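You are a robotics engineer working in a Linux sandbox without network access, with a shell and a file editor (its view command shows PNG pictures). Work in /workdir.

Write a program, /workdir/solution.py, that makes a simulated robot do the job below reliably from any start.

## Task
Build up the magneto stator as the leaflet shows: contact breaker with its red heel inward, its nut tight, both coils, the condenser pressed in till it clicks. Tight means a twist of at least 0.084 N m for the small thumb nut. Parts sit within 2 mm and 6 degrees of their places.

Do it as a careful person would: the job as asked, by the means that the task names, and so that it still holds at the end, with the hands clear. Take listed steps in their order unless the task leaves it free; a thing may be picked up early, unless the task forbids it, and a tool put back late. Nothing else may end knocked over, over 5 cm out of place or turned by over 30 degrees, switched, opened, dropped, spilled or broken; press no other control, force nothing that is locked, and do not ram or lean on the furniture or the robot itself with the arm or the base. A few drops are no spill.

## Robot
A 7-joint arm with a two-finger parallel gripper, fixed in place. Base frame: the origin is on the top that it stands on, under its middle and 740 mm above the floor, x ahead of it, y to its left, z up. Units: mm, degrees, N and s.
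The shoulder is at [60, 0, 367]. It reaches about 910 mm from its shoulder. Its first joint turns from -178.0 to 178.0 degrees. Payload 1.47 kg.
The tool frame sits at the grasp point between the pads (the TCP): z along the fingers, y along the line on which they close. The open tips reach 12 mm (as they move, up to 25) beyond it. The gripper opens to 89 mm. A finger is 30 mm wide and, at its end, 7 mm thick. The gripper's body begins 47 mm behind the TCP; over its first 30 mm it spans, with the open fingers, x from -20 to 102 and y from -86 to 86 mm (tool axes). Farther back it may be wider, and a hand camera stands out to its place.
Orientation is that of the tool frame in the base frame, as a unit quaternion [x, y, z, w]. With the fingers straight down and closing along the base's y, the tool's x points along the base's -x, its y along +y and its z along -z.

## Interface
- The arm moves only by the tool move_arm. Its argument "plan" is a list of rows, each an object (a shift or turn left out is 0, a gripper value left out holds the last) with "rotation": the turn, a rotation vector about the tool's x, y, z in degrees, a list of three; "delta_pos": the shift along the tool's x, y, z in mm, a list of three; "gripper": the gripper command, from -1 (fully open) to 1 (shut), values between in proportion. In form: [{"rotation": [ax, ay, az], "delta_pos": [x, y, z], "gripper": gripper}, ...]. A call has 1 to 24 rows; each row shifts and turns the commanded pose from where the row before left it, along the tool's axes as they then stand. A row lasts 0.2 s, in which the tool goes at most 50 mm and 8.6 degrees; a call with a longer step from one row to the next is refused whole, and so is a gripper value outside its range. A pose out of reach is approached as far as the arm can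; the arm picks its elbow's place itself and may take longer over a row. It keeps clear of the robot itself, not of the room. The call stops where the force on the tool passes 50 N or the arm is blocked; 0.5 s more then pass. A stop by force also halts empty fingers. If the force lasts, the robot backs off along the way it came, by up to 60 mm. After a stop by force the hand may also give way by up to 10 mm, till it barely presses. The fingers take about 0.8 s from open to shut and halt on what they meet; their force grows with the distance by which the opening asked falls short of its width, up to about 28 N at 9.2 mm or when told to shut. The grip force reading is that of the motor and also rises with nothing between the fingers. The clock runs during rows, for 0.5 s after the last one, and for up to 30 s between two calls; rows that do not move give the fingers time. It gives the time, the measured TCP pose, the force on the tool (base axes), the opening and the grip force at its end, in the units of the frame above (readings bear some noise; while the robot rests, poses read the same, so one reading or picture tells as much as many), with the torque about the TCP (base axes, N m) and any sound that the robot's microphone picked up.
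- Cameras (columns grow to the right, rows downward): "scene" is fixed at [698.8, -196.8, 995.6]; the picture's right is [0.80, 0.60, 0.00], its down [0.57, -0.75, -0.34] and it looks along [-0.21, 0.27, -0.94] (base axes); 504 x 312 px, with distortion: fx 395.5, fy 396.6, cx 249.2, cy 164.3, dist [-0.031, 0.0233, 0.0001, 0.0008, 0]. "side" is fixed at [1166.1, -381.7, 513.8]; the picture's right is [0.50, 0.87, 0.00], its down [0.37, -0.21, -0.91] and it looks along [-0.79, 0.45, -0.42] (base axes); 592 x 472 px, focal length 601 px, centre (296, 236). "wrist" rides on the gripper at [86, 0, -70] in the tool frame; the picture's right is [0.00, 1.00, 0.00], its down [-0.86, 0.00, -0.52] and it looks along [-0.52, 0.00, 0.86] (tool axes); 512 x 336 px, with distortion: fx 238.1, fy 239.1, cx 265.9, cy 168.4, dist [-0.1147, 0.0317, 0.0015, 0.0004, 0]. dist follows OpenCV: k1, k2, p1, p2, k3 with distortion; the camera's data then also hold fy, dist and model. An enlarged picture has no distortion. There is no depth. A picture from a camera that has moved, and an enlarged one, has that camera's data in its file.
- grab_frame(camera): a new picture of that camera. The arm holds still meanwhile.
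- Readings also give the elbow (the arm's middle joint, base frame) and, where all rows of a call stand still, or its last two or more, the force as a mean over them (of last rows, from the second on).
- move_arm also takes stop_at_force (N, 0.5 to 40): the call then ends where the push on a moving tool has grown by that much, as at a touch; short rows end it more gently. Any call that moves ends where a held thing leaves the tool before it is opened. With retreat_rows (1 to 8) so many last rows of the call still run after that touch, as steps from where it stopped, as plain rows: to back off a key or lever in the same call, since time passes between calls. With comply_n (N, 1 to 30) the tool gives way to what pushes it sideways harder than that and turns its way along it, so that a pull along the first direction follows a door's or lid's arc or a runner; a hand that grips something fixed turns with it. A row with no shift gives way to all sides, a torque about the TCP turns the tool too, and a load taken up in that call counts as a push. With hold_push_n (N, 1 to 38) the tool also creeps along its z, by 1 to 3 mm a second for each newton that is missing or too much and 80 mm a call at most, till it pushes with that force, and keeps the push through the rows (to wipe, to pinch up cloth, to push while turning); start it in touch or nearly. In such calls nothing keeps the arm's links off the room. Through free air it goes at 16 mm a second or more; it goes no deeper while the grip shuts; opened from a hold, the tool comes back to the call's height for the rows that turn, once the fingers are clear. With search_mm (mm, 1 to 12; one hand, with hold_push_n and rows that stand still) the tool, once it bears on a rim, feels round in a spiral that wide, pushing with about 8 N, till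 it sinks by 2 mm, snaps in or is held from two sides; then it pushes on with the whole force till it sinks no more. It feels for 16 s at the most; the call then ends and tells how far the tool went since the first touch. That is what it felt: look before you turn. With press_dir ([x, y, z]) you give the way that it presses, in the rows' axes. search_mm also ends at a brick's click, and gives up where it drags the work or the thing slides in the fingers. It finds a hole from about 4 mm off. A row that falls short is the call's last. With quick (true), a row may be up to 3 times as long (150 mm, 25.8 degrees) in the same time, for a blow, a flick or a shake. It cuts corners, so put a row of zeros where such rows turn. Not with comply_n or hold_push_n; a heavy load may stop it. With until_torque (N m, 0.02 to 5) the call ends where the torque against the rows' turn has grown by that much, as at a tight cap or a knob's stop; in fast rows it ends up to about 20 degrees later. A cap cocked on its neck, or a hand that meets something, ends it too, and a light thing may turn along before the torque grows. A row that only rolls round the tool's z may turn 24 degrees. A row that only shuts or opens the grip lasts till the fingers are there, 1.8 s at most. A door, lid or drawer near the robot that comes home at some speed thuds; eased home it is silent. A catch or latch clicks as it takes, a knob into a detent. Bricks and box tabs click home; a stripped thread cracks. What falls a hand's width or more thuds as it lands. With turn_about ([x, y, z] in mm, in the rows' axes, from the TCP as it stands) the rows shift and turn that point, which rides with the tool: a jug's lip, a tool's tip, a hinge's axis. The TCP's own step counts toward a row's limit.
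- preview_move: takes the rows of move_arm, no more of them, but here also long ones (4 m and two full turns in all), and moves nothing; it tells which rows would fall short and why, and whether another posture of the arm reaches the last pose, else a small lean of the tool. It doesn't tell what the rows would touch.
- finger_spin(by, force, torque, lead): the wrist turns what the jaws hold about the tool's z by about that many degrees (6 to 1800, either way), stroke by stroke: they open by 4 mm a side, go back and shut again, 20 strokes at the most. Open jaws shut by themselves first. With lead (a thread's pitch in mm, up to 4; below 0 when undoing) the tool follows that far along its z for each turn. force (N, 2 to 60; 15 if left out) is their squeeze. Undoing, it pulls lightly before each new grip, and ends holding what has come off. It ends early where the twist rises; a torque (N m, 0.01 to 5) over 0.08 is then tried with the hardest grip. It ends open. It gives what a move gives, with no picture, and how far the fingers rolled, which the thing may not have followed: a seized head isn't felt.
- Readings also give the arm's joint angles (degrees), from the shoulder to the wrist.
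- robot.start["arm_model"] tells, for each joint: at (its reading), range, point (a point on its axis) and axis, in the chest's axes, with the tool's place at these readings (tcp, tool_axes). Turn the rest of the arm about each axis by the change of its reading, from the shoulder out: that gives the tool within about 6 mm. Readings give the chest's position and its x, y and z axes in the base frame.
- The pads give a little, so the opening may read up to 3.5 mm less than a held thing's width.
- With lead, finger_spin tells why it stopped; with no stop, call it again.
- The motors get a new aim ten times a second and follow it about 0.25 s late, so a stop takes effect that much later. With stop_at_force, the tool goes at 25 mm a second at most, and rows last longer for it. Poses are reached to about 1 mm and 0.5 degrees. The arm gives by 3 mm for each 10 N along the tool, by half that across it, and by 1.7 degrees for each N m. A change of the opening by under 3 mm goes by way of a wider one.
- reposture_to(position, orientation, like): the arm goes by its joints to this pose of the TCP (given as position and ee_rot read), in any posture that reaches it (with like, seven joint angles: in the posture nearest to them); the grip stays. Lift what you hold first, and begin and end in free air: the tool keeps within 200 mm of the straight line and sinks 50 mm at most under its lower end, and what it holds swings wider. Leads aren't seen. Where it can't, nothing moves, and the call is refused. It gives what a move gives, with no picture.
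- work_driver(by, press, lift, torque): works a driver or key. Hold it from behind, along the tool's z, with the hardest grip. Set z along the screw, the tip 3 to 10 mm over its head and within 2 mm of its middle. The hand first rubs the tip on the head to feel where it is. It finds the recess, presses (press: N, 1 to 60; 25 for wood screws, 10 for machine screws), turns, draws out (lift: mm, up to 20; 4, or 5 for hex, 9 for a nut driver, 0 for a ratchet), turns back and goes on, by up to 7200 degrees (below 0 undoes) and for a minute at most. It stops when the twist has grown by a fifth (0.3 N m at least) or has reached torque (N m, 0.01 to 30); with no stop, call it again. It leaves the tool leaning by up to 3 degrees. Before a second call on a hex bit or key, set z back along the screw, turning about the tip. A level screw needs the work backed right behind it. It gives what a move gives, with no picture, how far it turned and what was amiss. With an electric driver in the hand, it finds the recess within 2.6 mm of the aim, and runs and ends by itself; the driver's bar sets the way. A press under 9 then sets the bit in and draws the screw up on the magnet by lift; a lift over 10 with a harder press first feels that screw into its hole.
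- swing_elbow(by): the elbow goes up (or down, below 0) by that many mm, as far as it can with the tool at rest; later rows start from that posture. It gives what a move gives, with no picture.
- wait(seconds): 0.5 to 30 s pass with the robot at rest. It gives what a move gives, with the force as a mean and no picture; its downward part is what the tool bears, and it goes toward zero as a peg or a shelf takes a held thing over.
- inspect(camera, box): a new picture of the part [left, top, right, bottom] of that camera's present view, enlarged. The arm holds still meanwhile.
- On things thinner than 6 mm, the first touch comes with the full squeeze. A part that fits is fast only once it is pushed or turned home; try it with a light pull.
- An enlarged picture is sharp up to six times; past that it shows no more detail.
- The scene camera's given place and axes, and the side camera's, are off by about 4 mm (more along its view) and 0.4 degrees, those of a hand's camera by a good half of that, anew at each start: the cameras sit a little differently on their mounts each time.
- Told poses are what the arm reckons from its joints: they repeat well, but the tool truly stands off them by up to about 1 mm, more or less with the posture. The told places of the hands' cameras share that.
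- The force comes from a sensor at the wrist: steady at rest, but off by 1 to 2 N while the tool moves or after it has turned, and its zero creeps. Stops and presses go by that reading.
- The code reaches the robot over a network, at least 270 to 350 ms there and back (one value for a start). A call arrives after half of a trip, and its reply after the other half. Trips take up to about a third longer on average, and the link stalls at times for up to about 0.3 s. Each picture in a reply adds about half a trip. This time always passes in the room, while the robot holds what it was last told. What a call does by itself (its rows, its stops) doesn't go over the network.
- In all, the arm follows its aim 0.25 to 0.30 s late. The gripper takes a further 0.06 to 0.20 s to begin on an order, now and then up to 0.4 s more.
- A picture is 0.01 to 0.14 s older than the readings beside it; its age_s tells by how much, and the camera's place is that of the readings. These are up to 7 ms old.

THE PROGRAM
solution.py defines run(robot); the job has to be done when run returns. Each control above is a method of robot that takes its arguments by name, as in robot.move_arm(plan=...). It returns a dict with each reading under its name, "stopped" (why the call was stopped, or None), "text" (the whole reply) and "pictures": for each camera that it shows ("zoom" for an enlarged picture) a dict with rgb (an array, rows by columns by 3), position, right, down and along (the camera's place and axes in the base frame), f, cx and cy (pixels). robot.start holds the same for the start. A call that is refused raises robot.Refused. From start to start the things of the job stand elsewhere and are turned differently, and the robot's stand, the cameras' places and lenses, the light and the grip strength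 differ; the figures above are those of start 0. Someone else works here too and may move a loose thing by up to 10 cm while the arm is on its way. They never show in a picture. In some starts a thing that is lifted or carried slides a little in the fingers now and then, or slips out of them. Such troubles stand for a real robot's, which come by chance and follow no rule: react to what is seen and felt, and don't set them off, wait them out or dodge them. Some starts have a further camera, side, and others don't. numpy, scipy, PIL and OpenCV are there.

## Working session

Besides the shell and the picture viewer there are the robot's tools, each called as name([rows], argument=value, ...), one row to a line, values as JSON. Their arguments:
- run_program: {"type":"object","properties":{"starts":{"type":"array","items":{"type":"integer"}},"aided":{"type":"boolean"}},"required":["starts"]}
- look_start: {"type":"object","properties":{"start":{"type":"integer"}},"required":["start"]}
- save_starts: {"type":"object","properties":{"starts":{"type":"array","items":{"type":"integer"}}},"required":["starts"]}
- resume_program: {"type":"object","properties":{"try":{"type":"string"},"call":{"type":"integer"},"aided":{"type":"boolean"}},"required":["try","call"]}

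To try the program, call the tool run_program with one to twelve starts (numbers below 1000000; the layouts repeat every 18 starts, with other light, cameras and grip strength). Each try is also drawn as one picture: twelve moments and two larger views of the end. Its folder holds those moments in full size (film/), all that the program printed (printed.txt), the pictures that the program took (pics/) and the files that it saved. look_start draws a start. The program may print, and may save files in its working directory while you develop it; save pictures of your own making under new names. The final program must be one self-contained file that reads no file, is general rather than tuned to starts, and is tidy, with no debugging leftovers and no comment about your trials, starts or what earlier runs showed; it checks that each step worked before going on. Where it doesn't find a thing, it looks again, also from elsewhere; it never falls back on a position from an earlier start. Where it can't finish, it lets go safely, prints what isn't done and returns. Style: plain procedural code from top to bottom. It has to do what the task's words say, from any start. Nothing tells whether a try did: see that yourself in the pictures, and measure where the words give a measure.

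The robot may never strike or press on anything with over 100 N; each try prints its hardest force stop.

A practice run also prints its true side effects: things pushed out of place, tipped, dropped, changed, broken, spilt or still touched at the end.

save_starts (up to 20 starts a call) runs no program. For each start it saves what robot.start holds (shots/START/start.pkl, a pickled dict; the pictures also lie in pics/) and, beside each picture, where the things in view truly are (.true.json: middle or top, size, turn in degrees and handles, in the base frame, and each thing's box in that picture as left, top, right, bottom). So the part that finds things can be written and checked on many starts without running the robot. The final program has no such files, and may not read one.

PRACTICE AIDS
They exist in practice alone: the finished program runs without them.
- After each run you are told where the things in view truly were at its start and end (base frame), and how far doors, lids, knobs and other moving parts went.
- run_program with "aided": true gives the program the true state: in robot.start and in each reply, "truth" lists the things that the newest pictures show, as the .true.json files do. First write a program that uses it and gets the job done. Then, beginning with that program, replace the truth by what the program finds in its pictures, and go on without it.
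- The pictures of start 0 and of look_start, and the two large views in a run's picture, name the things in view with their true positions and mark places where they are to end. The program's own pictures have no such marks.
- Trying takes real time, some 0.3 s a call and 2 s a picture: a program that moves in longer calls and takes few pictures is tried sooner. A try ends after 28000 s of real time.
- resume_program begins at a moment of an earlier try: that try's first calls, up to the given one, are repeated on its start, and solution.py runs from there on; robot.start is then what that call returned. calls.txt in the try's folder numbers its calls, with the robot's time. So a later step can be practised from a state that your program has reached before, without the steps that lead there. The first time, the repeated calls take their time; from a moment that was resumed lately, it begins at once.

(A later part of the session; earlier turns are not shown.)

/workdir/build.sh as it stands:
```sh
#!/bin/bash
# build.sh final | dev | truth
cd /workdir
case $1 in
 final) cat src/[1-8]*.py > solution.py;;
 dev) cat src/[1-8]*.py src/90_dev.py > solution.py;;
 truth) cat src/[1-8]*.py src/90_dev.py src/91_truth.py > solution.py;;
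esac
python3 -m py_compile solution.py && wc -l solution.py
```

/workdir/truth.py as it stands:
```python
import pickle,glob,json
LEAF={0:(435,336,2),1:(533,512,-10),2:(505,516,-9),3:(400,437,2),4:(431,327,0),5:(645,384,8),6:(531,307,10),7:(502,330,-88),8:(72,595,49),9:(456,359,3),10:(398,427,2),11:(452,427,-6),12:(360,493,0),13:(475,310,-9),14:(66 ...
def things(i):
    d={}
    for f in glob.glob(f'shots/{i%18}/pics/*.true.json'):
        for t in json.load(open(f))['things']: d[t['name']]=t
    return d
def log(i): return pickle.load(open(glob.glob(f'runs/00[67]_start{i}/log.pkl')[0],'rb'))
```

```bash
cd /workdir; cat src/50_find.py
```

```text
# ---------------------------------------------------------------- finding things

GOOD = 0.48
LYING = (20, 20, 0.8, 0.5, 0.5, 20)
TABLE, BOARD_TOP, RAILS = 0, 20, 27


def lies(thing):
    return now.lies[thing.name][1]


def known(thing):
    return thing.name in now.lies


def remember(thing, frame):
    now.lies[thing.name] = (thing, flat_pose(*frame[:3, 3], yaw_of(frame) if thing.period else 0))


def look(camera, thing=None, frame=None, margin=0.0):
    """A new picture, enlarged on a thing if one is given."""
    lens = now.lenses[camera]
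    if camera == "wrist":
        lens.pose = tool() @ now.camera @ now.mounting
    low, high = np.zeros(2), np.array(lens.rgb.shape[1::-1])
    if thing:
        grown = (margin, margin, 0)
        pixels = project(lens, carry(frame, box_corners(thing.low - grown, thing.high + grown))).clip(low, high)
        half = np.clip(max(np.ptp(pixels, axis=0) / high), 1 / 6, 1) * high / 2
        middle = np.clip((pixels.min(0) + pixels.max(0)) / 2, half, high - half)
        low, high = middle - half, middle + half
    picture = now.robot.inspect(camera=camera, box=[int(round(v)) for v in (*low, *high)])["pictures"]["zoom"]
    gap = max(now.reply["opening"], now.held[0].width + 1.5 if now.held else 0)
    blocks = [(tool(), *box) for box in finger_boxes(gap)] + [(tool(), np.array([-27, -70, -250]), np.array([27, 70, -40]))]
    if now.held and now.held[0] is not thing:
        blocks.append((tool() @ now.held[1], now.held[0].low, now.held[0].high))
    if thing is PLATE:
        blocks += [(frame @ part.seat, part.low + (0, 0, 1), part.high) for part in PARTS if part.name in now.placed]
    view = make_view(picture, blocks)
    if camera == "wrist":
        view.pose = pose(-now.offset) @ view.pose @ now.mounting
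    return view


def spot(view, thing, frames, reach, good=GOOD):
    """Looks in a picture for a thing within `reach` of one of the poses, and remembers it if it is there."""
    quality, frame = match(view, thing, frames, reach, LYING)
    note("spot", thing.name, reach, quality, vec(frame))
    if quality > good:
        remember(thing, frame)
    return quality > good


def look_around(camera):
    """Looks with one camera for the plate, the leaflet and, on the boards, the parts, where not yet found."""
    wide = look(camera)
    eye, along = wide.pose[:3, 3], wide.pose[:3, 2]
    middle = flat_pose(*(eye - along * eye[2] / along[2])[:2], 0)
    if not known(PLATE):
        for _, rough in scan(wide, PLATE, turned(middle, PLATE, range(0, 180, 10)), 600, 4, 2):
            if spot(look(camera, PLATE, rough, 30), PLATE, turned(rough, PLATE), 25):
                break
    if known(PLATE) and not known(LEAFLET):
        for _, rough in scan(wide, LEAFLET, turned(lies(PLATE), LEAFLET), 450, count=2):
            score, frame = scan(wide, LEAFLET, turned(rough, LEAFLET, range(-6, 7, 2)), 50, 4)[0]
            note("leaflet", score, vec(frame))
            if score > 0.85:
                remember(LEAFLET, frame)
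                break
    missing = [part for part in PARTS if not known(part) and part.name not in now.placed]
    boards = [board for score, board in scan(wide, BOARD, turned(middle, BOARD), 600, 5, 2) if score > 0.6 and missing]
    views = [look(camera, BOARD, board, 25) for board in boards]
    for part in missing:
        height = RAILS if part is BREAKER else BOARD_TOP
        matches = [match(view, part, turned(raised(board, height), part), 125, LYING) for view, board in zip(views, boards)]
        quality, frame = max(matches, key=lambda found: found[0], default=(0, None))
        note("board", part.name, quality, frame is not None and vec(frame))
        taken = [lies(other) for other in PARTS if known(other)]
        if quality > (0.66 if part is BREAKER else 0.56 if part is CONDENSER else GOOD):
            if all(norm(frame[:2, 3] - place[:2, 3]) > 14 for place in taken):
                remember(part, frame)


def vantage(x, y, height, yaw):
    """A pose for looking down near a place, drawn in to where the arm reaches with ease."""
    away = np.array([x, y]) - now.shoulder[:2]
    x, y = now.shoulder[:2] + unit(away) * np.clip(norm(away), 280, 620)
    return flat_pose(x, y, height, np.degrees(np.arctan2(away[1], away[0])) + yaw) @ DOWN


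def survey(wanted):
    """Looks from one place after another till the wanted things are found."""
    scene = now.lenses["scene"].pose
    middle = scene[:2, 3] - scene[:2, 2] * scene[2, 3] / scene[2, 2]
    look_around("scene")
    for yaw, aside in ((90, 0), (-90, 0), (0, -40), (0, 40), (160, -25), (160, 25)):
        if all(map(known, wanted)):
            return
        centre = lies(PLATE)[:2, 3] if known(PLATE) else middle
        x, y, _ = carry(pose(now.shoulder, (0, 0, aside)), np.r_[centre - now.shoulder[:2], 0])
        if now.aim[2, 3] < 339:
            glide(raised(now.aim, min(60, 340 - now.aim[2, 3])))
        travel(vantage(x, y, 340, yaw))
        look_around("wrist")
        if not all(map(known, wanted)):
            look_around("scene")


def search_for(thing, last):
    """Finds again a thing that is not where it was: from here, from higher up, then all over the table."""
    now.lies.pop(thing.name, None)
    levels = [TABLE] if thing is PLATE else [TABLE, BOARD_TOP] + [RAILS] * (thing is BREAKER)
    yaws = range(-45, 46, 5) if thing is PLATE else None
    for yaw in (None, 0, 120, -120):
        if yaw is not None:
            travel(vantage(*last[:2, 3], 220, yaw))
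        view = look("wrist") if yaw is None else look("wrist", thing, last, 130)
        found = []
        for level in levels:
            frames = turned(flat_pose(*last[:2, 3], level, yaw_of(last)), thing, yaws)
            for _, rough in scan(view, thing, frames, 160, count=1 if thing is PLATE else 2):
                close = look("wrist", thing, rough, 12)
                found.append(match(close, thing, turned(rough, thing, yaws), 10, LYING))
        quality, frame = max(found, key=lambda entry: entry[0])
        note("search", thing.name, [round(entry[0], 2) for entry in found], vec(frame))
        if quality > (GOOD if thing is PLATE else 0.6):
            return remember(thing, frame)
    survey([thing])
    if not known(thing):
        raise Trouble(f"the {thing.name} is not to be seen")


def measure_plate():
    """Measures the plate closely. Where it has been moved, searches for it and tells so with False."""
    last = lies(PLATE)
    if spot(look("wrist", PLATE, last, 3), PLATE, turned(last, PLATE, (0, -3, 3)), 6, 0.36):
        return True
    search_for(PLATE, last)
    return False


def measure_part(part):
    """Measures closely a part that lies where it was last seen, and the height that it lies at."""
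    view = look("wrist", part, lies(part), 3)
    _, frame = match(view, part, turned(lies(part), part, (0, -4, 4)), 3, LYING)
    for _ in range(3):
        _, frame = fit(view, part, frame, frame, (20, 20, 20, 0.5, 0.5, 20), part.grain)
    level = min((TABLE, BOARD_TOP, RAILS), key=lambda height: abs(height - frame[2, 3]))
    if abs(level - frame[2, 3]) < 2.5:
        frame = flat_pose(*frame[:2, 3], level, yaw_of(frame))
    return spot(view, part, [frame], 3)


def calibrate():
    """Finds how the hand's camera truly sits, from three views of the plate round the tool's axis."""
    tools, cameras, seen = [], [], []
    for yaw in (-120, 0, 120):
        travel(vantage(*lies(PLATE)[:2, 3], 105, yaw))
        view = look("wrist", PLATE, lies(PLATE), 8)
        quality, frame = match(view, PLATE, turned(lies(PLATE), PLATE), 25, (20, 20, 3, 0.7, 0.7, 20))
        if quality < GOOD:
            search_for(PLATE, lies(PLATE))
            raise Trouble("the plate has moved")
        remember(PLATE, flat_pose(*frame[:2, 3], TABLE, yaw_of(frame)))
        tools.append(tool())
        cameras.append(view.pose)
        seen.append(inv(view.pose) @ frame)
    marks = np.array([(x, y, 36) for x, y in circle(30, 4)])

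    def misses(values):
        mounting, plate = pose(values[:3], values[3:6]), lies(PLATE) @ flat_pose(*values[6:8], 0, values[8])
        gaps = [carry(camera @ mounting @ local, marks) - carry(plate, marks) for camera, local in zip(cameras, seen)]
        return np.r_[np.ravel(gaps) / 0.4, values[:3] / 2.5, values[3:6] / 0.25]

    best = least_squares(misses, np.zeros(9))
    if abs(best.fun).max() > 4:
        raise Trouble("the views of the plate disagree")
    slope = np.vstack([np.hstack([frame[:2, :2], np.eye(2)]) for frame in tools])
    gaps = np.concatenate([carry(frame, now.camera[:3, 3])[:2] - camera[:2, 3] for frame, camera in zip(tools, cameras)])
    now.offset = np.r_[-np.linalg.lstsq(slope, gaps, rcond=None)[0][2:], 0]
    now.mounting, now.calibrated = pose(best.x[:3], best.x[3:6]), True
    now.camera = inv(tools[-1]) @ pose(-now.offset) @ cameras[-1]
    note("mounting", best.x[:6], abs(best.fun[:-6]).max() * 0.4, now.offset)
    remember(PLATE, pose(-now.offset) @ cameras[-1] @ now.mounting @ seen[-1])
```

```bash
cd /workdir; cat src/60_job.py; cat src/90_dev.py
```

```text
# ---------------------------------------------------------------- picking up

HOVER = 55
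SPARE = 12


def plan_grip(part):
    """The best pose of the tool for gripping a part: upright if it can be, and clear of everything."""
    where, opening = lies(part), part.width + SPARE
    hand, load = hand_points(opening), carry(where, box_points(part.low, part.high, 8))
    boxes, best = obstacles([part.name]), (np.inf, None)
    rolls = (0, 5, -5, 10, -10, 15, -15) if part.period else (0,)
    leans = sorted((abs(pitch) + 2.5 * abs(roll), pitch, roll) for pitch in range(-28, 29, 4) for roll in rolls)
    for strain, pitch, roll in leans:
        if strain >= best[0]:
            break
        for yaw in range(0, 360, 180 if part.period else 15):
            grip = pose(part.grip, (0, 0, yaw)) @ pose(turn=(roll, pitch, 0)) @ DOWN @ pose((0, 0, -tip_reach(part.width)))
            grip = raised(grip, max(0, 2.5 - lowest_finger(grip, opening)))
            at = where @ grip
            above = at @ pose((0, 0, -HOVER))
            joints = posture(at)
            if joints is None or posture(above) is None:
                continue
            if part.period and posture(seat_of(part) @ grip) is None:
                continue
            points = np.vstack([carry(at, hand), carry(above, hand), load + above[:3, 3] - at[:3, 3]])
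            cost = strain + 6 * crowding(points, boxes) + abs(joints[6] - now.reply["joint angles"][6]) / 90
            if cost < best[0]:
                best = (cost, at)
    if best[1] is None:
        raise Trouble(f"the {part.name} is out of reach")
    note("grip", part.name, best[0], tilt_of(best[1] @ DOWN), posture(best[1]))
    return best[1]


def hover_over(part):
    """Goes over a part and measures it and its neighbours. Gives the pose for gripping it."""
    set_fingers(60)
    if not known(part):
        search_for(part, now.lost_at)
    at = plan_grip(part)
    for _ in range(5):
        travel(at @ pose((0, 0, -HOVER)))
        view = look("wrist", part, lies(part), 75)
        for other in PARTS:
            if other is not part and other.name not in now.placed and known(other) and norm(lies(other)[:2, 3] - at[:2, 3]) < 90:
                spot(view, other, turned(lies(other), other), 22)
        if spot(view, part, turned(lies(part), part), 25) and measure_part(part):
            before, at = at, plan_grip(part)
            if norm(at[:3, 3] - before[:3, 3]) < 8 and norm(turn_of(inv(before) @ at)) < 10:
                return at
        else:
            search_for(part, lies(part))
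            at = plan_grip(part)
    raise Trouble(f"the {part.name} does not stay put")


def seen_in_hand(view, part, expected, just_gripped):
    """The pose of a held part. Gripping may shift it sideways; later it may sink and tilt between the pads."""
    pivot = flat_pose(0, 0, part.top - 4)
    slid = [expected @ pivot @ pose((0, 0, drop), (0, pitch, 0)) @ inv(pivot)
            for drop in (0, -1.2, -2.4, -3.6, -5, -6.5, 1.2, 2.4) for pitch in (0, -4, 4, -9, 9, -15, 15)]
    likely = ([expected], 2.5, (1.5, 1, 0.4, 1.5, 0.7, 1.5)) if just_gripped else (slid, 1, (0.3, 0.5, 2, 1, 2, 0.7))
    best = (0.0, expected)
    for frames, reach, spread in (likely, (slid, 8, (2, 1, 3, 1.5, 5, 1.5))):
        frame = scan(view, part, frames, reach, part.grain / 2)[0][1]
        for _ in range(2):
            share, frame = fit(view, part, frame, expected, spread, part.grain)
        if share > best[0] + 0.08:
            best = (share, frame)
        if share > 0.6:
            break
    return best


def check_hold(just_gripped=False):
    """Makes sure that the part is still held, and measures how it sits in the fingers."""
    part, in_hand = now.held
    expected = tool() @ in_hand
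    if abs(now.reply["opening"] - part.width) > 3:
        raise Trouble(f"the {part.name} is not in the fingers")
    share, frame = seen_in_hand(look("wrist", part, expected, 4), part, expected, just_gripped)
    note("held", part.name, share, vec(inv(expected) @ frame))
    if share < GOOD:
        raise Trouble(f"the {part.name} sits badly in the fingers")
    now.held = (part, inv(tool()) @ frame)


def pick_up(part):
    at = hover_over(part)
    where = lies(part) if part.period else flat_pose(*lies(part)[:3, 3], yaw_of(at))
    set_fingers(part.width + SPARE)
    if not (glide(at @ pose((0, 0, -HOVER))) and glide(at, 5, stop_at_force=8)):
        raise Trouble(f"something is in the way of gripping the {part.name}")
    set_fingers(0)
    now.held, now.taken_from = (part, inv(tool()) @ where), where
    check_hold(just_gripped=True)
    glide(at @ pose((0, 0, -HOVER)), 12)
    check_hold()


def let_go():
    """Opens the fingers a little and lifts them clear."""
    part, in_hand = now.held
    remember(part, tool() @ in_hand)
    set_fingers(now.reply["opening"] + 6.5)
    now.held = None
    glide(now.aim @ pose((0, 0, -45)), 15)


def put_back():
    """Sets the held part down where it was taken from."""
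    part, in_hand = now.held
    at = now.taken_from @ inv(in_hand)
    if norm(at[:2, 3] - now.aim[:2, 3]) > 10:
        travel(at @ pose((0, 0, -HOVER)))
    glide(raised(at, -1), 2, stop_at_force=4)
    let_go()
    remember(part, now.taken_from)


def get_clear():
    """Frees the hand after a trouble: sets down what it still holds, notes what it has lost, and rises."""
    if now.held and now.reply["opening"] < 5:
        part, now.held = now.held[0], None
        set_fingers(60)
        now.lies.pop(part.name, None)
        now.lost_at = flat_pose(*(now.taken_from[:2, 3] + tool()[:2, 3]) / 2, 0)
    if not now.held and now.reply["finger_force"] > 5 and now.reply["opening"] > 5:
        set_fingers(now.reply["opening"] + 6.5)
    if now.held and norm(now.taken_from[:2, 3] - tool()[:2, 3]) < 30:
        put_back()
    if not glide(raised(now.aim, max(0, 115 - now.aim[2, 3])), 10):
        command("swing_elbow", by=150)
        glide(raised(now.aim, max(0, 115 - now.aim[2, 3])), 10)
    if now.held:
        put_back()


# ---------------------------------------------------------------- putting on

CARRYING = 78
NUT_TWIST = 0.09
NUT_PITCH = 0.7


def seat_of(part):
    return lies(PLATE) @ part.seat


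def over_seat(height):
    """The pose of the tool that has the held part `height` over its seat."""
    part, in_hand = now.held
    return raised(seat_of(part), height) @ flat_pose(0, 0, 0, now.seat_yaw) @ inv(in_hand)


def off_seat():
    """How far the held part is from its seat, along the base's axes."""
    part, in_hand = now.held
    return (tool() @ in_hand)[:3, 3] - seat_of(part)[:3, 3]


def bring(part):
    """Carries the held part to just over its seat, and measures it and the plate there."""
    high = CARRYING - part.seat[2, 3]
    for _ in range(5):
        for now.seat_yaw in (0,) if part.period else (0, 180, 90, 270):
            if posture(over_seat(high)) is not None:
                break
        travel(over_seat(high))
        check_hold()
        if measure_plate() and norm(off_seat()[:2]) < 12 and norm(turn_of(inv(now.aim) @ over_seat(high))) < 25:
            free = glide(over_seat(high)) and glide(over_seat(part.entry + 5), 5, stop_at_force=6)
            check_hold()
            if free and spot(look("wrist", PLATE, lies(PLATE), 3), PLATE, [lies(PLATE)], 3, 0.36):
                return
            glide(raised(now.aim, high - off_seat()[2]), 8)
    raise Trouble(f"the {part.name} cannot be brought over its seat")


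def slip_on(part, trim):
    """Lowers the held part onto its pins, or into its socket, giving way to what it meets.

    Ends where it bears with its push, or where the fingers would come too near the plate.
    """
    lowest = part.floor + lies(PLATE)[2, 3] - lowest_finger(over_seat(0), part.width)
    aside, trim = trim, np.r_[trim, 0.0]
    for height in part.entry + np.array([4, 3, 2, 1.3, 0.7]):
        glide(pose(trim) @ over_seat(height), 1, stop_at_force=part.push)
        trim[:2] -= 0.5 * (off_seat()[:2] - aside)
        note("AL", height, off_seat(), now.reply["wrist_force"])
    rest = np.array(now.reply["wrist_force"])
    for height in np.r_[np.arange(part.entry - 0.3, part.entry - 6, -1), np.arange(part.entry - 7, -8, -2)]:
        free = glide(pose(trim) @ over_seat(height), 0.5 if height > part.entry - 6 else 1, stop_at_force=part.push)
        force = now.reply["wrist_force"] - rest
        trim[:2] += np.clip(force[:2] / 8, -0.4, 0.4) * (norm(force[:2]) > 0.7)
        note("ST", height, off_seat(), force, trim, free)
        if off_seat()[2] < lowest + 1 or force[2] > part.push or not free:
            break
    glide(raised(now.aim, max(0, tool()[2, 3] - now.aim[2, 3] - 0.3)))


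def put_on(part):
    """Puts the held part on its seat, far enough down to stay there, and lets go of it."""
    for aside in ((0, 0), (0, 0), *circle(0.9, 4)):
        bring(part)
        slip_on(part, np.array(aside))
        check_hold()
        note("on", part.name, off_seat(), tilt_of(tool() @ now.held[1]), now.clicked)
        if off_seat()[2] < part.caught and norm(off_seat()[:2]) < 2.5:
            now.placed.add(part.name)
            let_go()
            now.lies[part.name] = (part, seat_of(part))
            return
        glide(raised(now.aim, CARRYING - (tool() @ now.held[1])[2, 3]), 5)
    raise Trouble(f"the {part.name} does not go on")


def height_on_seat(part):
    """How high a part stands over its seat, by its picture, or None if it is not to be seen there."""
    seat = seat_of(part)
    view = look("wrist", part, raised(seat, 3), 4)
    tries = [fit(view, part, start, start, (0.4, 0.4, 2, 1, 1, 1), part.grain)
             for start in (raised(seat, height) for height in np.arange(0, part.caught + 1, 2))]
    share, frame = max(tries, key=lambda found: found[0])
    note("height", part.name, share, vec(inv(seat) @ frame), [round(t[0], 2) for t in tries])
    return frame[2, 3] - seat[2, 3] if share > 0.42 else None


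def upright_over(part, height):
    """The upright pose of the tool, nearest in turn to the present one, with its tips `height` over a seat."""
    seat = seat_of(part)
    half_turns = round((yaw_of(now.aim) - yaw_of(seat)) / 180)
    return seat @ flat_pose(0, 0, height + tip_reach(0), 180 * half_turns) @ DOWN


def press_on(part):
    """Presses on a part with the finger tips. Gives how high over its seat it then stands."""
    touch = upright_over(part, part.high[2])
    set_fingers(6 if part is BREAKER else 0)
    travel(raised(touch, 30))
    glide(raised(touch, part.caught + 1), 5, stop_at_force=8)
    glide(raised(touch, -0.3 * part.push), 1, stop_at_force=part.push + 4)
    height = tool()[2, 3] - touch[2, 3]
    note("pressed", part.name, height, now.reply["wrist_force"])
    glide(raised(now.aim, 45 - height), 15)
    set_fingers(60)
    return height


def grip_nut(height, yaw):
    """Brings the open fingers round the nut, which stands that high on its stud. Tells whether they are there."""
    return glide(flat_pose(*upright_over(NUT, max(height, 0) + 13.5)[:3, 3], yaw) @ DOWN, 2, stop_at_force=5)


def tighten():
    """Works the seated nut on in slow strokes with the hardest grip. Gives the highest twist that it bore."""
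    borne, strokes_since = 0.0, 0
    for _ in range(30):
        twist = max(borne + 0.01, NUT_TWIST)
        grip_nut(0, yaw_of(now.aim) + max(0, now.reply["joint angles"][6] - 20))
        set_fingers(0)
        command("move_arm", plan=[{}] * 4, comply_n=1)
        if "torque" in (command("move_arm", plan=[{"rotation": [0, 0, 2]}] * 24, until_torque=twist)["stopped"] or ""):
            borne = twist
        now.aim = tool()
        set_fingers(NUT.width + 8)
        strokes_since += borne > 0
        if borne > 0.145 or strokes_since == 16:
            break
    note("tight", borne, strokes_since, now.reply["joint angles"])
    return borne


def screw_down(height):
    """Turns the nut, which stands that high on its stud, till it is down and tight. Tells whether it is."""
    set_fingers(NUT.width + 8)
    travel(upright_over(NUT, 35))
    for _ in range(6):
        if height is None or not grip_nut(height, yaw_of(now.aim)):
            return False
        turn = np.clip(height / NUT_PITCH * 360 + 300, 450, 1800)
        stopped = command("finger_spin", by=float(turn), force=30, torque=0.12, lead=NUT_PITCH)["stopped"]
        command("wait", seconds=0.5)
        now.aim = tool()
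        set_fingers(NUT.width + 8)
        before, height = height, height_on_seat(NUT)
        if height is not None and height < 1 and (stopped or before < 1):
            tight = tighten() >= NUT_TWIST
            glide(raised(now.aim, 45), 15)
            return tight
    return False


def mount(part):
    """Takes a part from wherever it is to its seat and makes it fast there."""
    if part.name not in now.placed:
        pick_up(part)
        put_on(part)
    else:
        set_fingers(60)
        travel(upright_over(part, 75))
    if not measure_plate():
        raise Trouble("the plate has moved")
    height = height_on_seat(part)
    if height is None:
        now.placed.discard(part.name)
        now.lies.pop(part.name)
        now.lost_at = seat_of(part)
        raise Trouble(f"the {part.name} has come off its seat")
    if part is NUT:
        home = screw_down(height)
    elif part is CONDENSER:
        home = now.clicked and height < 1.5 or press_on(part) < 1.5 and now.clicked
    else:
        home = part is BREAKER and height < 1 or press_on(part) < 1.5
    if not home:
        raise Trouble(f"the {part.name} is not fast on its seat")
    now.done.add(part.name)


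# ---------------------------------------------------------------- the job

def left_to_do():
    return [part for part in PARTS if part.name not in now.done or part is CONDENSER and not now.clicked]


def take_bearings():
    glide(raised(now.aim, max(0, 340 - now.aim[2, 3])))
    survey([PLATE, LEAFLET, *PARTS])
    if not known(PLATE):
        raise Trouble("the stator plate is not to be seen")
    now.lost_at = lies(PLATE)
    travel(vantage(*lies(PLATE)[:2, 3], 340, -120))
    calibrate()


def run(robot):
    vars(now).clear()
    now.robot, now.reply, now.arm = robot, robot.start, robot.start["arm_model"]
    now.chest = pose(robot.start["chest position"])
    now.shoulder = carry(now.chest, now.arm["point"][0])
    now.aim, now.held, now.lies, now.placed, now.done, now.clicked = tool(), None, {}, set(), set(), False
    now.lenses = {camera: make_view(robot.start["pictures"][camera]) for camera in ("scene", "wrist")}
    now.camera, now.mounting, now.offset, now.calibrated = inv(tool()) @ now.lenses["wrist"].pose, np.eye(4), np.zeros(3), False

    troubles = []
    while left_to_do() and len(troubles) < 4:
        try:
            if troubles:
                get_clear()
            if not now.calibrated:
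                take_bearings()
            while left_to_do():
                mount(left_to_do()[0])
        except Trouble as trouble:
            note("TROUBLE", trouble)
            troubles.append(trouble)
    try:
        get_clear()
        glide(raised(now.aim, 80))
    except Trouble as trouble:
        print(f"The hand may not be clear: {trouble}.")
    if left_to_do():
        print(f"Not done: {', '.join(part.name for part in left_to_do())} ({troubles[-1]}).")

# ================================================================ development only
import pickle as _pickle, time as _time, traceback as _tb, re as _re
np.set_printoptions(precision=2, suppress=True, linewidth=200)
_log, _fits, _views = [], [], []
def vec(T): return np.r_[T[:3, 3], turn_of(T)]
def note(*a): _log.append('[v%d] ' % (len(_views) - 1) + ' '.join('%.2f' % v if isinstance(v, float) else str(v) for v in a))
_command = command
def command(name, **k):
    if len(_log) > 2500: raise RuntimeError('dev: too long')
    r = _command(name, **k)
    extra = ' / '.join(l for l in r['text'].split('\n') if not _re.match(r'(time|position|ee_rot|wrist_force|ft_torque|opening|finger_force|joint angles|elbow|chest \w+|truth|joints allow.*|mean force|stopped.*):', l))[:420]
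    _log.append('  > %s%s t%.0f p%s F%s Tz%s op%.1f/%.0f %s %s' % (name[:6], len(k.get('plan', '')) or '', r['time'], r['position'], r['wrist_force'], r['ft_torque'][2], r['opening'], r['finger_force'], r['stopped'] or '', extra))
    return r
_make_view = make_view
def make_view(picture, *a, **k):
    v = _make_view(picture, *a, **k); v.index = len(_views)
    _views.append(dict(pic=picture, view=v, blocks=v.blocks, tool=tool(), held=now.held and (now.held[0].name, now.held[1]), opening=now.reply['opening'], truth=now.reply.get('truth')))
    return v
_fit = fit
def fit(view, thing, frame, prior, *a):
    r = _fit(view, thing, frame, prior, *a); _fits.append((view.index, thing.name, r[1], r[0], prior)); return r
_run = run
def run(robot):
    t0 = _time.process_time(); w0 = _time.time()
    try: _run(robot)
    except Exception: _log.append(_tb.format_exc()); print(_tb.format_exc()[-500:])
    for d in _views: d['pose'] = d.pop('view').pose
    open('dev.txt', 'w').write('\n'.join(_log) + '\ncpu %.1f wall %.0f\n' % (_time.process_time() - t0, _time.time() - w0)); _pickle.dump(dict(views=_views, fits=_fits), open('dev.pkl', 'wb'))
_get_clear = get_clear
def get_clear():
    _get_clear()
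    if left_to_do():
        look("scene"); look("wrist")
        note("TRUTH", [(t['name'][:9], t['centre'], t['yaw'], t['tilt']) for t in now.reply.get('truth') or [] if 'stator' not in t['name']])
```

```bash
cd /workdir; cat t7.py; cat src/97_drop.py; cat show.py; cat dev.py; ls runs | head -150 | tr '\n' ' '
```

```text
# identify fallen parts in the close views of run 020
import sys,re
from show import *
from multiprocessing import Pool
def cases():
    out=[]
    for f in sorted(glob.glob('runs/020_*/dev.txt')):
        for m in re.finditer(r'\[v(\d+)\] FELL (\w+ ?\w*?) (?:\(.*?\)|natural) (\(.*\))',open(f).read()):
            out.append((f.split('/')[1],int(m[1]),m[2],eval(m[3])))
    return out
def one(c):
    run,v,name,(cen,yaw,tilt,zz)=c; D=load(run); part=MOD[name]; res=[]
    for k in (1,2,3) if tilt>3 else (1,):
        view=getview(D,v+k); best=[]
        for ri,rest in enumerate(part.rests):
            f=[match(view,rest,turned(flat_pose(*cen[:2],l),rest),22,(20,20,4,0.5,0.5,20)) for l in (0,20,31)]
            best.append(max(f,key=lambda e:e[0]))
        ri=int(np.argmax([b[0] for b in best])); rest=part.rests[ri]; T=best[ri][1]
        mid=carry(T,(rest.low+rest.high)/2)
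        res.append((k,ri,[round(b[0],2) for b in best],mid-cen,yaw_of(T),draw(view,[(rest,T)],1,'%s %d %d'%(run[4:],v+k,ri))))
    return c,res
if __name__=='__main__':
    C=[c for c in cases() if sys.argv[1] in c[2] and (c[3][2]>3 or len(sys.argv)>2)]; ims=[]
    for c,res in Pool(2).map(one,C):
        for r in res: print(c[0][4:],c[1]+r[0],'tilt',c[3][2],'rest',r[1],[float(x) for x in r[2]],r[3],round(r[4])); ims+=[r[5]]*(r[0]>1)
    sheet(ims[:12],3)

_rng = None
def truth_of(part):
    for t in now.reply.get('truth') or []:
        if part.name in t['name']: return t
def drop(part):
    """Lets the held part fall at a random point of the carry."""
    global _rng
    _rng = _rng or np.random.default_rng(int(abs(lies(PLATE)[0, 3]) * 1000))
    now.seat_yaw = 0
    goal = over_seat(CARRYING - part.seat[2, 3]); start = now.aim
    way, turn = goal[:3, 3] - start[:3, 3], turn_of(inv(start) @ goal)
    count = int(np.ceil(norm(way) / 24)); turn = turn * min(1, 7 * count / norm(turn))
    rows = [{"delta_pos": ((start @ pose(turn=turn * i / count))[:3, :3].T @ way / count).tolist(), "rotation": (turn / count).tolist()} for i in range(count)]
    k = int(_rng.integers(-1, count - 1))
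    if k < 0:
        glide(raised(now.aim, -_rng.uniform(0, 35))); start = now.aim; set_fingers(part.width + 8)
    else:
        rows[k]['gripper'] = 1 - 2 * (part.width + 8) / FULLY_OPEN
    now.held = None
    command('move_arm', plan=rows[:24]); command('wait', seconds=1); now.aim = tool()
    return k, count
def _run(robot):
    vars(now).clear()
    now.robot, now.reply, now.arm = robot, robot.start, robot.start["arm_model"]
    now.chest = pose(robot.start["chest position"])
    now.shoulder = carry(now.chest, now.arm["point"][0])
    now.aim, now.held, now.lies, now.placed, now.done, now.clicked = tool(), None, {}, set(), set(), False
    now.lenses = {camera: make_view(robot.start["pictures"][camera]) for camera in ("scene", "wrist")}
    now.camera, now.mounting, now.offset, now.calibrated = inv(tool()) @ now.lenses["wrist"].pose, np.eye(4), np.zeros(3), False
    for _ in range(3):
        try: take_bearings(); break
        except Trouble as e: note('TROUBLE', e)
    for part in PARTS:
        try:
            pick_up(part); k = drop(part)
        except Trouble as e:
            note('TROUBLE', e); now.held = None; k = 'natural'
        try:
            set_fingers(88); glide(raised(now.aim, max(0, 115 - now.aim[2, 3])))
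            mid = flat_pose(*(now.taken_from[:2, 3] + tool()[:2, 3]) / 2, 0)
            travel(vantage(*mid[:2, 3], 220, 0)); look('wrist'); look('scene'); command('wait', seconds=0.5)
            t = truth_of(part); note('FELL', part.name, k, t and (t['centre'], t['yaw'], t['tilt'], t['foot_top_z']))
            now.lies.pop(part.name)
            if t:
                at = flat_pose(*t['centre'][:2], t['foot_top_z'][0], t['yaw']); remember(part, at)
                look('wrist', part, at, 15)
                if t['tilt'] > 3:
                    for yaw in (0, 120):
                        travel(vantage(*at[:2, 3], 125, yaw)); look('wrist', part, at, 15); note('CLOSE', part.name)
        except Trouble as e: note('TROUBLE2', e)
# show.py run fit-indices... : draws fits of a run
import sys
from dev import *
MOD={m.name:m for m in (PLATE,BREAKER,NUT,CONDENSER,IGNITION,LIGHTING,BOARD,LEAFLET)}
def load(run): return pickle.load(open(glob.glob('/workdir/runs/%s/dev.pkl'%run)[0],'rb'))
def getview(D,i):
    d=D['views'][i]; v=make_view(d['pic'],blocks=d['blocks']); v.pose=d['pose']; return v
if __name__=='__main__':
    D=load(sys.argv[1]); ims=[]
    for a in sys.argv[2:]:
        if ':' in a: r,a=a.split(':'); D=load(r)
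        if a[0]=='v': ims.append(draw(getview(D,int(a[1:])),[],1,a)); continue
        best={}
        for i,n,T,q,_ in D['fits']:
            if i==int(a) and q>=best.get(n,(0,))[0]: best[n]=(q,T)
        ims.append(draw(getview(D,int(a)),[(MOD[n],T) for n,(q,T) in best.items()],1,a+' '+' '.join('%s %.2f'%(n[:6],q) for n,(q,T) in best.items())))
    sheet(ims,3)
import glob,pickle,time,cv2,numpy as np
from truth import *
for f in sorted(glob.glob('/workdir/src/[1-8]*.py')): exec(compile(open(f).read(),f,'exec'))
np.set_printoptions(precision=2,suppress=True,linewidth=170)
NAMES={'stator plate':PLATE,'contact breaker':BREAKER,'small thumb nut':NUT,'condenser':CONDENSER,'ignition coil':IGNITION,'lighting coil':LIGHTING}
def true_pose(t):
    n=t['name']; c=t['centre']; z=t['foot_top_z'][0]
    if 'coil' in n: return flat_pose(c[0],c[1],z,t['yaw']+90)@flat_pose(0,3,0)
    if n=='contact breaker': return flat_pose(c[0],c[1],z,t['yaw'])@flat_pose(0,-4,0)
    return flat_pose(c[0],c[1],z,t['yaw'])
def draw(view,items,k=1,txt=''):
    im=cv2.resize(np.clip(view.rgb,0,255).astype(np.uint8)[...,::-1].copy(),None,fx=k,fy=k,interpolation=cv2.INTER_CUBIC)
    for thing,T in items:
        p,t=placed_edges(view,facing_camera(view,thing.all_edges,T),T); s=in_sight(view,p); f=slice(None)
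        for u,ok in zip((project(view,p[f])+.5)*k-.5,s[f]):
            if abs(u).max()<5000: cv2.circle(im,tuple(int(v) for v in np.round(u*8)),6,(0,255,0) if ok else (0,0,255),-1,cv2.LINE_AA,3)
    cv2.putText(im,txt,(3,14),0,.45,(255,0,255),1); return im
def sheet(ims,cols,name='my/a.png'):
    h=max(i.shape[0] for i in ims); w=max(i.shape[1] for i in ims); o=[]
    for i in ims: z=np.zeros((h,w,3),np.uint8); z[:i.shape[0],:i.shape[1]]=i; o.append(z)
    while len(o)%cols: o.append(0*o[0])
    cv2.imwrite(name,np.vstack([np.hstack(o[i:i+cols]) for i in range(0,len(o),cols)]))
def vec(T): return np.r_[T[:3,3],turn_of(T)]
002_start0 003_start0 004_start0 005_start0 006_start0 006_start1 006_start10 006_start11 006_start2 006_start3 006_start4 006_start5 006_start6 006_start7 006_start8 006_start9 007_start12 007_start13 007_start14 007_start15 007_start16 007_start17 008_start4 009_start4 010_start0 010_start13 010_start14 010_start2 010_start5 010_start8 011_start14 011_start18 011_start20 011_start21 011_start23 011_start25 011_start26 011_start28 011_start31 011_start33 011_start34 011_start35 012_start36 012_start37 012_start39 012_start40 012_start42 012_start43 012_start45 012_start46 012_start47 012_start48 012_start51 012_start52 013_start47 014_start51 015_start47 016_start47 017_start47 018_start47 019_start51 020_start0 020_start1 020_start10 020_start11 020_start12 020_start15 020_start2 020_start3 020_start4 020_start6 020_start7 020_start9 
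```

```bash
cd /workdir; ./build.sh dev; time python3 t7.py nut
```

```text
1258 solution.py
start15 26 tilt 90 rest 1 [0.42, 0.74] [-0.54  0.5  -0.7 ] 121
start15 27 tilt 90 rest 1 [0.35, 0.68] [-0.46  0.41  0.03] 121
start15 28 tilt 90 rest 1 [0.41, 0.74] [-0.45  0.33 -0.32] 121
real	0m2.549s
user	0m2.573s
sys	0m0.154s
```

View /workdir/my/a.png

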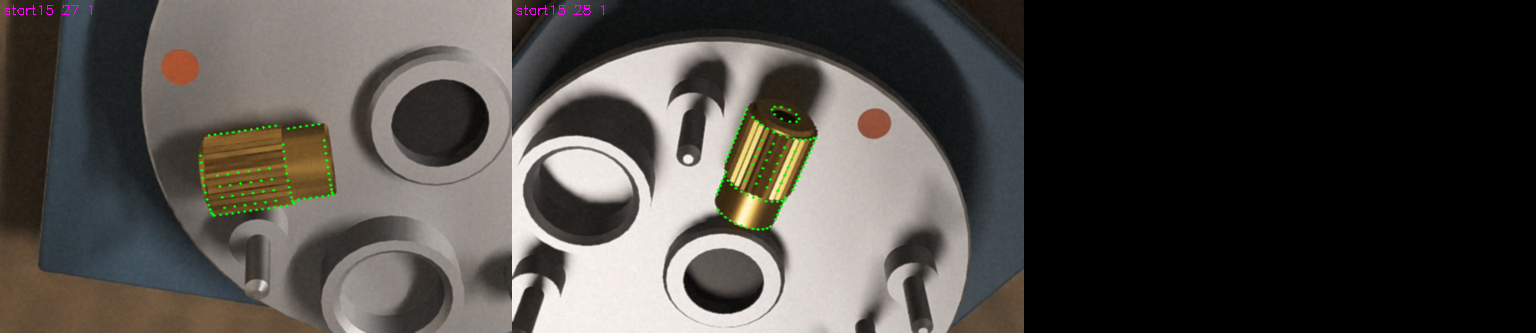

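```bash
cd /workdir; time python3 t7.py breaker all; cp my/a.png my/b.png; time python3 t7.py coil
```

```text
start0 17 tilt 0 rest 0 [0.85, 0.36, 0.29, 0.35] [-0.73  0.    0.26] 12
start1 15 tilt 0 rest 0 [0.87, 0.59, 0.39, 0.4] [ 0.34 -0.84 -1.78] 27
start10 17 tilt 0 rest 0 [0.87, 0.31, 0.24, 0.36] [-1.56 -0.31 -0.6 ] -3
start11 15 tilt 0 rest 0 [0.82, 0.36, 0.26, 0.38] [-1.58 -0.55 -0.41] -2
start12 21 tilt 0 rest 0 [0.9, 0.42, 0.37, 0.28] [-0.92  0.23  0.41] -39
start15 17 tilt 180 rest 1 [0.3, 0.83, 0.45, 0.34] [-0.19 -0.17  0.18] 32
start15 18 tilt 180 rest 1 [0.3, 0.85, 0.49, 0.36] [-0.81 -0.56 -0.74] 32
start15 19 tilt 180 rest 1 [0.4, 0.86, 0.3, 0.36] [-0.09 -0.56 -0.26] 32
start2 15 tilt 0 rest 0 [0.89, 0.28, 0.28, 0.34] [-0.53  0.35  1.34] -121
start3 17 tilt 0 rest 0 [0.89, 0.37, 0.43, 0.37] [ 1.13 -0.87  1.46] 36
start4 19 tilt 90 rest 3 [0.18, 0.21, 0.38, 0.44] [-0.31 -0.43  0.82] -133
start4 20 tilt 90 rest 3 [0.17, 0.24, 0.3, 0.44] [-3.24 -0.31 -4.32] -139
start4 21 tilt 90 rest 3 [0.16, 0.15, 0.34, 0.64] [ 0.64  0.03 -1.49] -138
start6 17 tilt 0 rest 0 [0.87, 0.63, 0.45, 0.38] [-0.78 -0.88 -0.39] -7
start7 17 tilt 0 rest 0 [0.7, 0.28, 0.34, 0.35] [-0.12 -0.41 -2.35] -137
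start9 16 tilt 0 rest 0 [0.89, 0.36, 0.43, 0.48] [-0.72 -0.57 -0.78] 4
start0 42 tilt 180 rest 0 [0.76, 0.24, 0.46] [-1.05  0.4   0.46] 91
start0 43 tilt 180 rest 0 [0.81, 0.35, 0.42] [-0.21 -0.67  0.65] 91
start0 44 tilt 180 rest 0 [0.8, 0.33, 0.42] [ 0.12 -0.57  0.43] 91
start10 44 tilt 180 rest 0 [0.73, 0.36, 0.38] [-1.41 -0.49 -0.06] 173
start10 45 tilt 180 rest 0 [0.76, 0.33, 0.41] [-1.09 -0.62 -0.5 ] 173
start10 46 tilt 180 rest 0 [0.81, 0.25, 0.23] [-0.6   0.    0.16] 173
start11 38 tilt 90 rest 1 [0.31, 0.61, 0.4] [-0.68  0.25 -0.31] 146
start11 39 tilt 90 rest 1 [0.25, 0.53, 0.39] [-0.13  0.59  0.46] 146
start11 40 tilt 90 rest 1 [0.37, 0.73, 0.3] [ 0.98  0.45 -1.74] 146
start12 42 tilt 16 rest 0 [0.64, 0.37, 0.33] [-1.01 -0.56 -1.99] -36
start12 43 tilt 16 rest 0 [0.37, 0.27, 0.27] [-3.25  1.31 -1.9 ] -37
start12 44 tilt 16 rest 0 [0.56, 0.33, 0.41] [-1.05  1.51 -3.58] -30
start15 44 tilt 90 rest 1 [0.35, 0.66, 0.39] [0.37 0.11 1.44] 82
start15 45 tilt 90 rest 1 [0.39, 0.59, 0.42] [ 0.11 -0.27  0.77] 82
start15 46 tilt 90 rest 1 [0.41, 0.71, 0.29] [-0.64  0.2   0.04] 82
start15 55 tilt 4 rest 0 [0.77, 0.33, 0.32] [-3.68 -0.03 -7.53] -151
start15 56 tilt 4 rest 0 [0.73, 0.32, 0.38] [-3.56 -0.7  -5.89] -151
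start15 57 tilt 4 rest 0 [0.7, 0.39, 0.29] [-1.    0.16  0.51] -153
start3 48 tilt 90 rest 2 [0.36, 0.65, 0.76] [-0.2  -0.51  1.23] 96
start3 49 tilt 90 rest 2 [0.4, 0.53, 0.59] [ 0.77 -0.14  1.26] 96
start3 50 tilt 90 rest 2 [0.4, 0.45, 0.63] [0.2  0.93 0.72] 98
start4 44 tilt 90 rest 1 [0.22, 0.53, 0.35] [-0.33  0.05  0.06] 175
start4 45 tilt 90 rest 1 [0.23, 0.64, 0.4] [-1.   -0.06 -0.86] 175
start4 46 tilt 90 rest 1 [0.28, 0.71, 0.32] [-0.01  0.12 -0.63] 175
start6 42 tilt 90 rest 1 [0.18, 0.7, 0.5] [-0.94 -0.3  -1.03] 175
start6 43 tilt 90 rest 1 [0.33, 0.73, 0.46] [-1.17 -0.04 -0.6 ] 175
start6 44 tilt 90 rest 1 [0.2, 0.76, 0.43] [ 0.13 -0.68 -0.99] 175
start6 53 tilt 180 rest 0 [0.83, 0.21, 0.39] [-0.82  0.12 -0.25] -156
start6 54 tilt 180 rest 0 [0.78, 0.32, 0.37] [-0.75 -0.23 -0.17] -156
start6 55 tilt 180 rest 0 [0.79, 0.32, 0.35] [-0.35 -0.11 -0.18] -156
start9 48 tilt 180 rest 0 [0.76, 0.37, 0.36] [ 0.26 -0.56  0.26] 107
start9 49 tilt 180 rest 0 [0.78, 0.28, 0.34] [ 0.14 -0.62  0.28] 107
start9 50 tilt 180 rest 0 [0.85, 0.34, 0.34] [ 0.41 -0.6   0.3 ] 107
real	0m10.740s
user	0m20.170s
sys	0m0.606s

real	0m16.784s
user	0m30.100s
sys	0m0.769s
```

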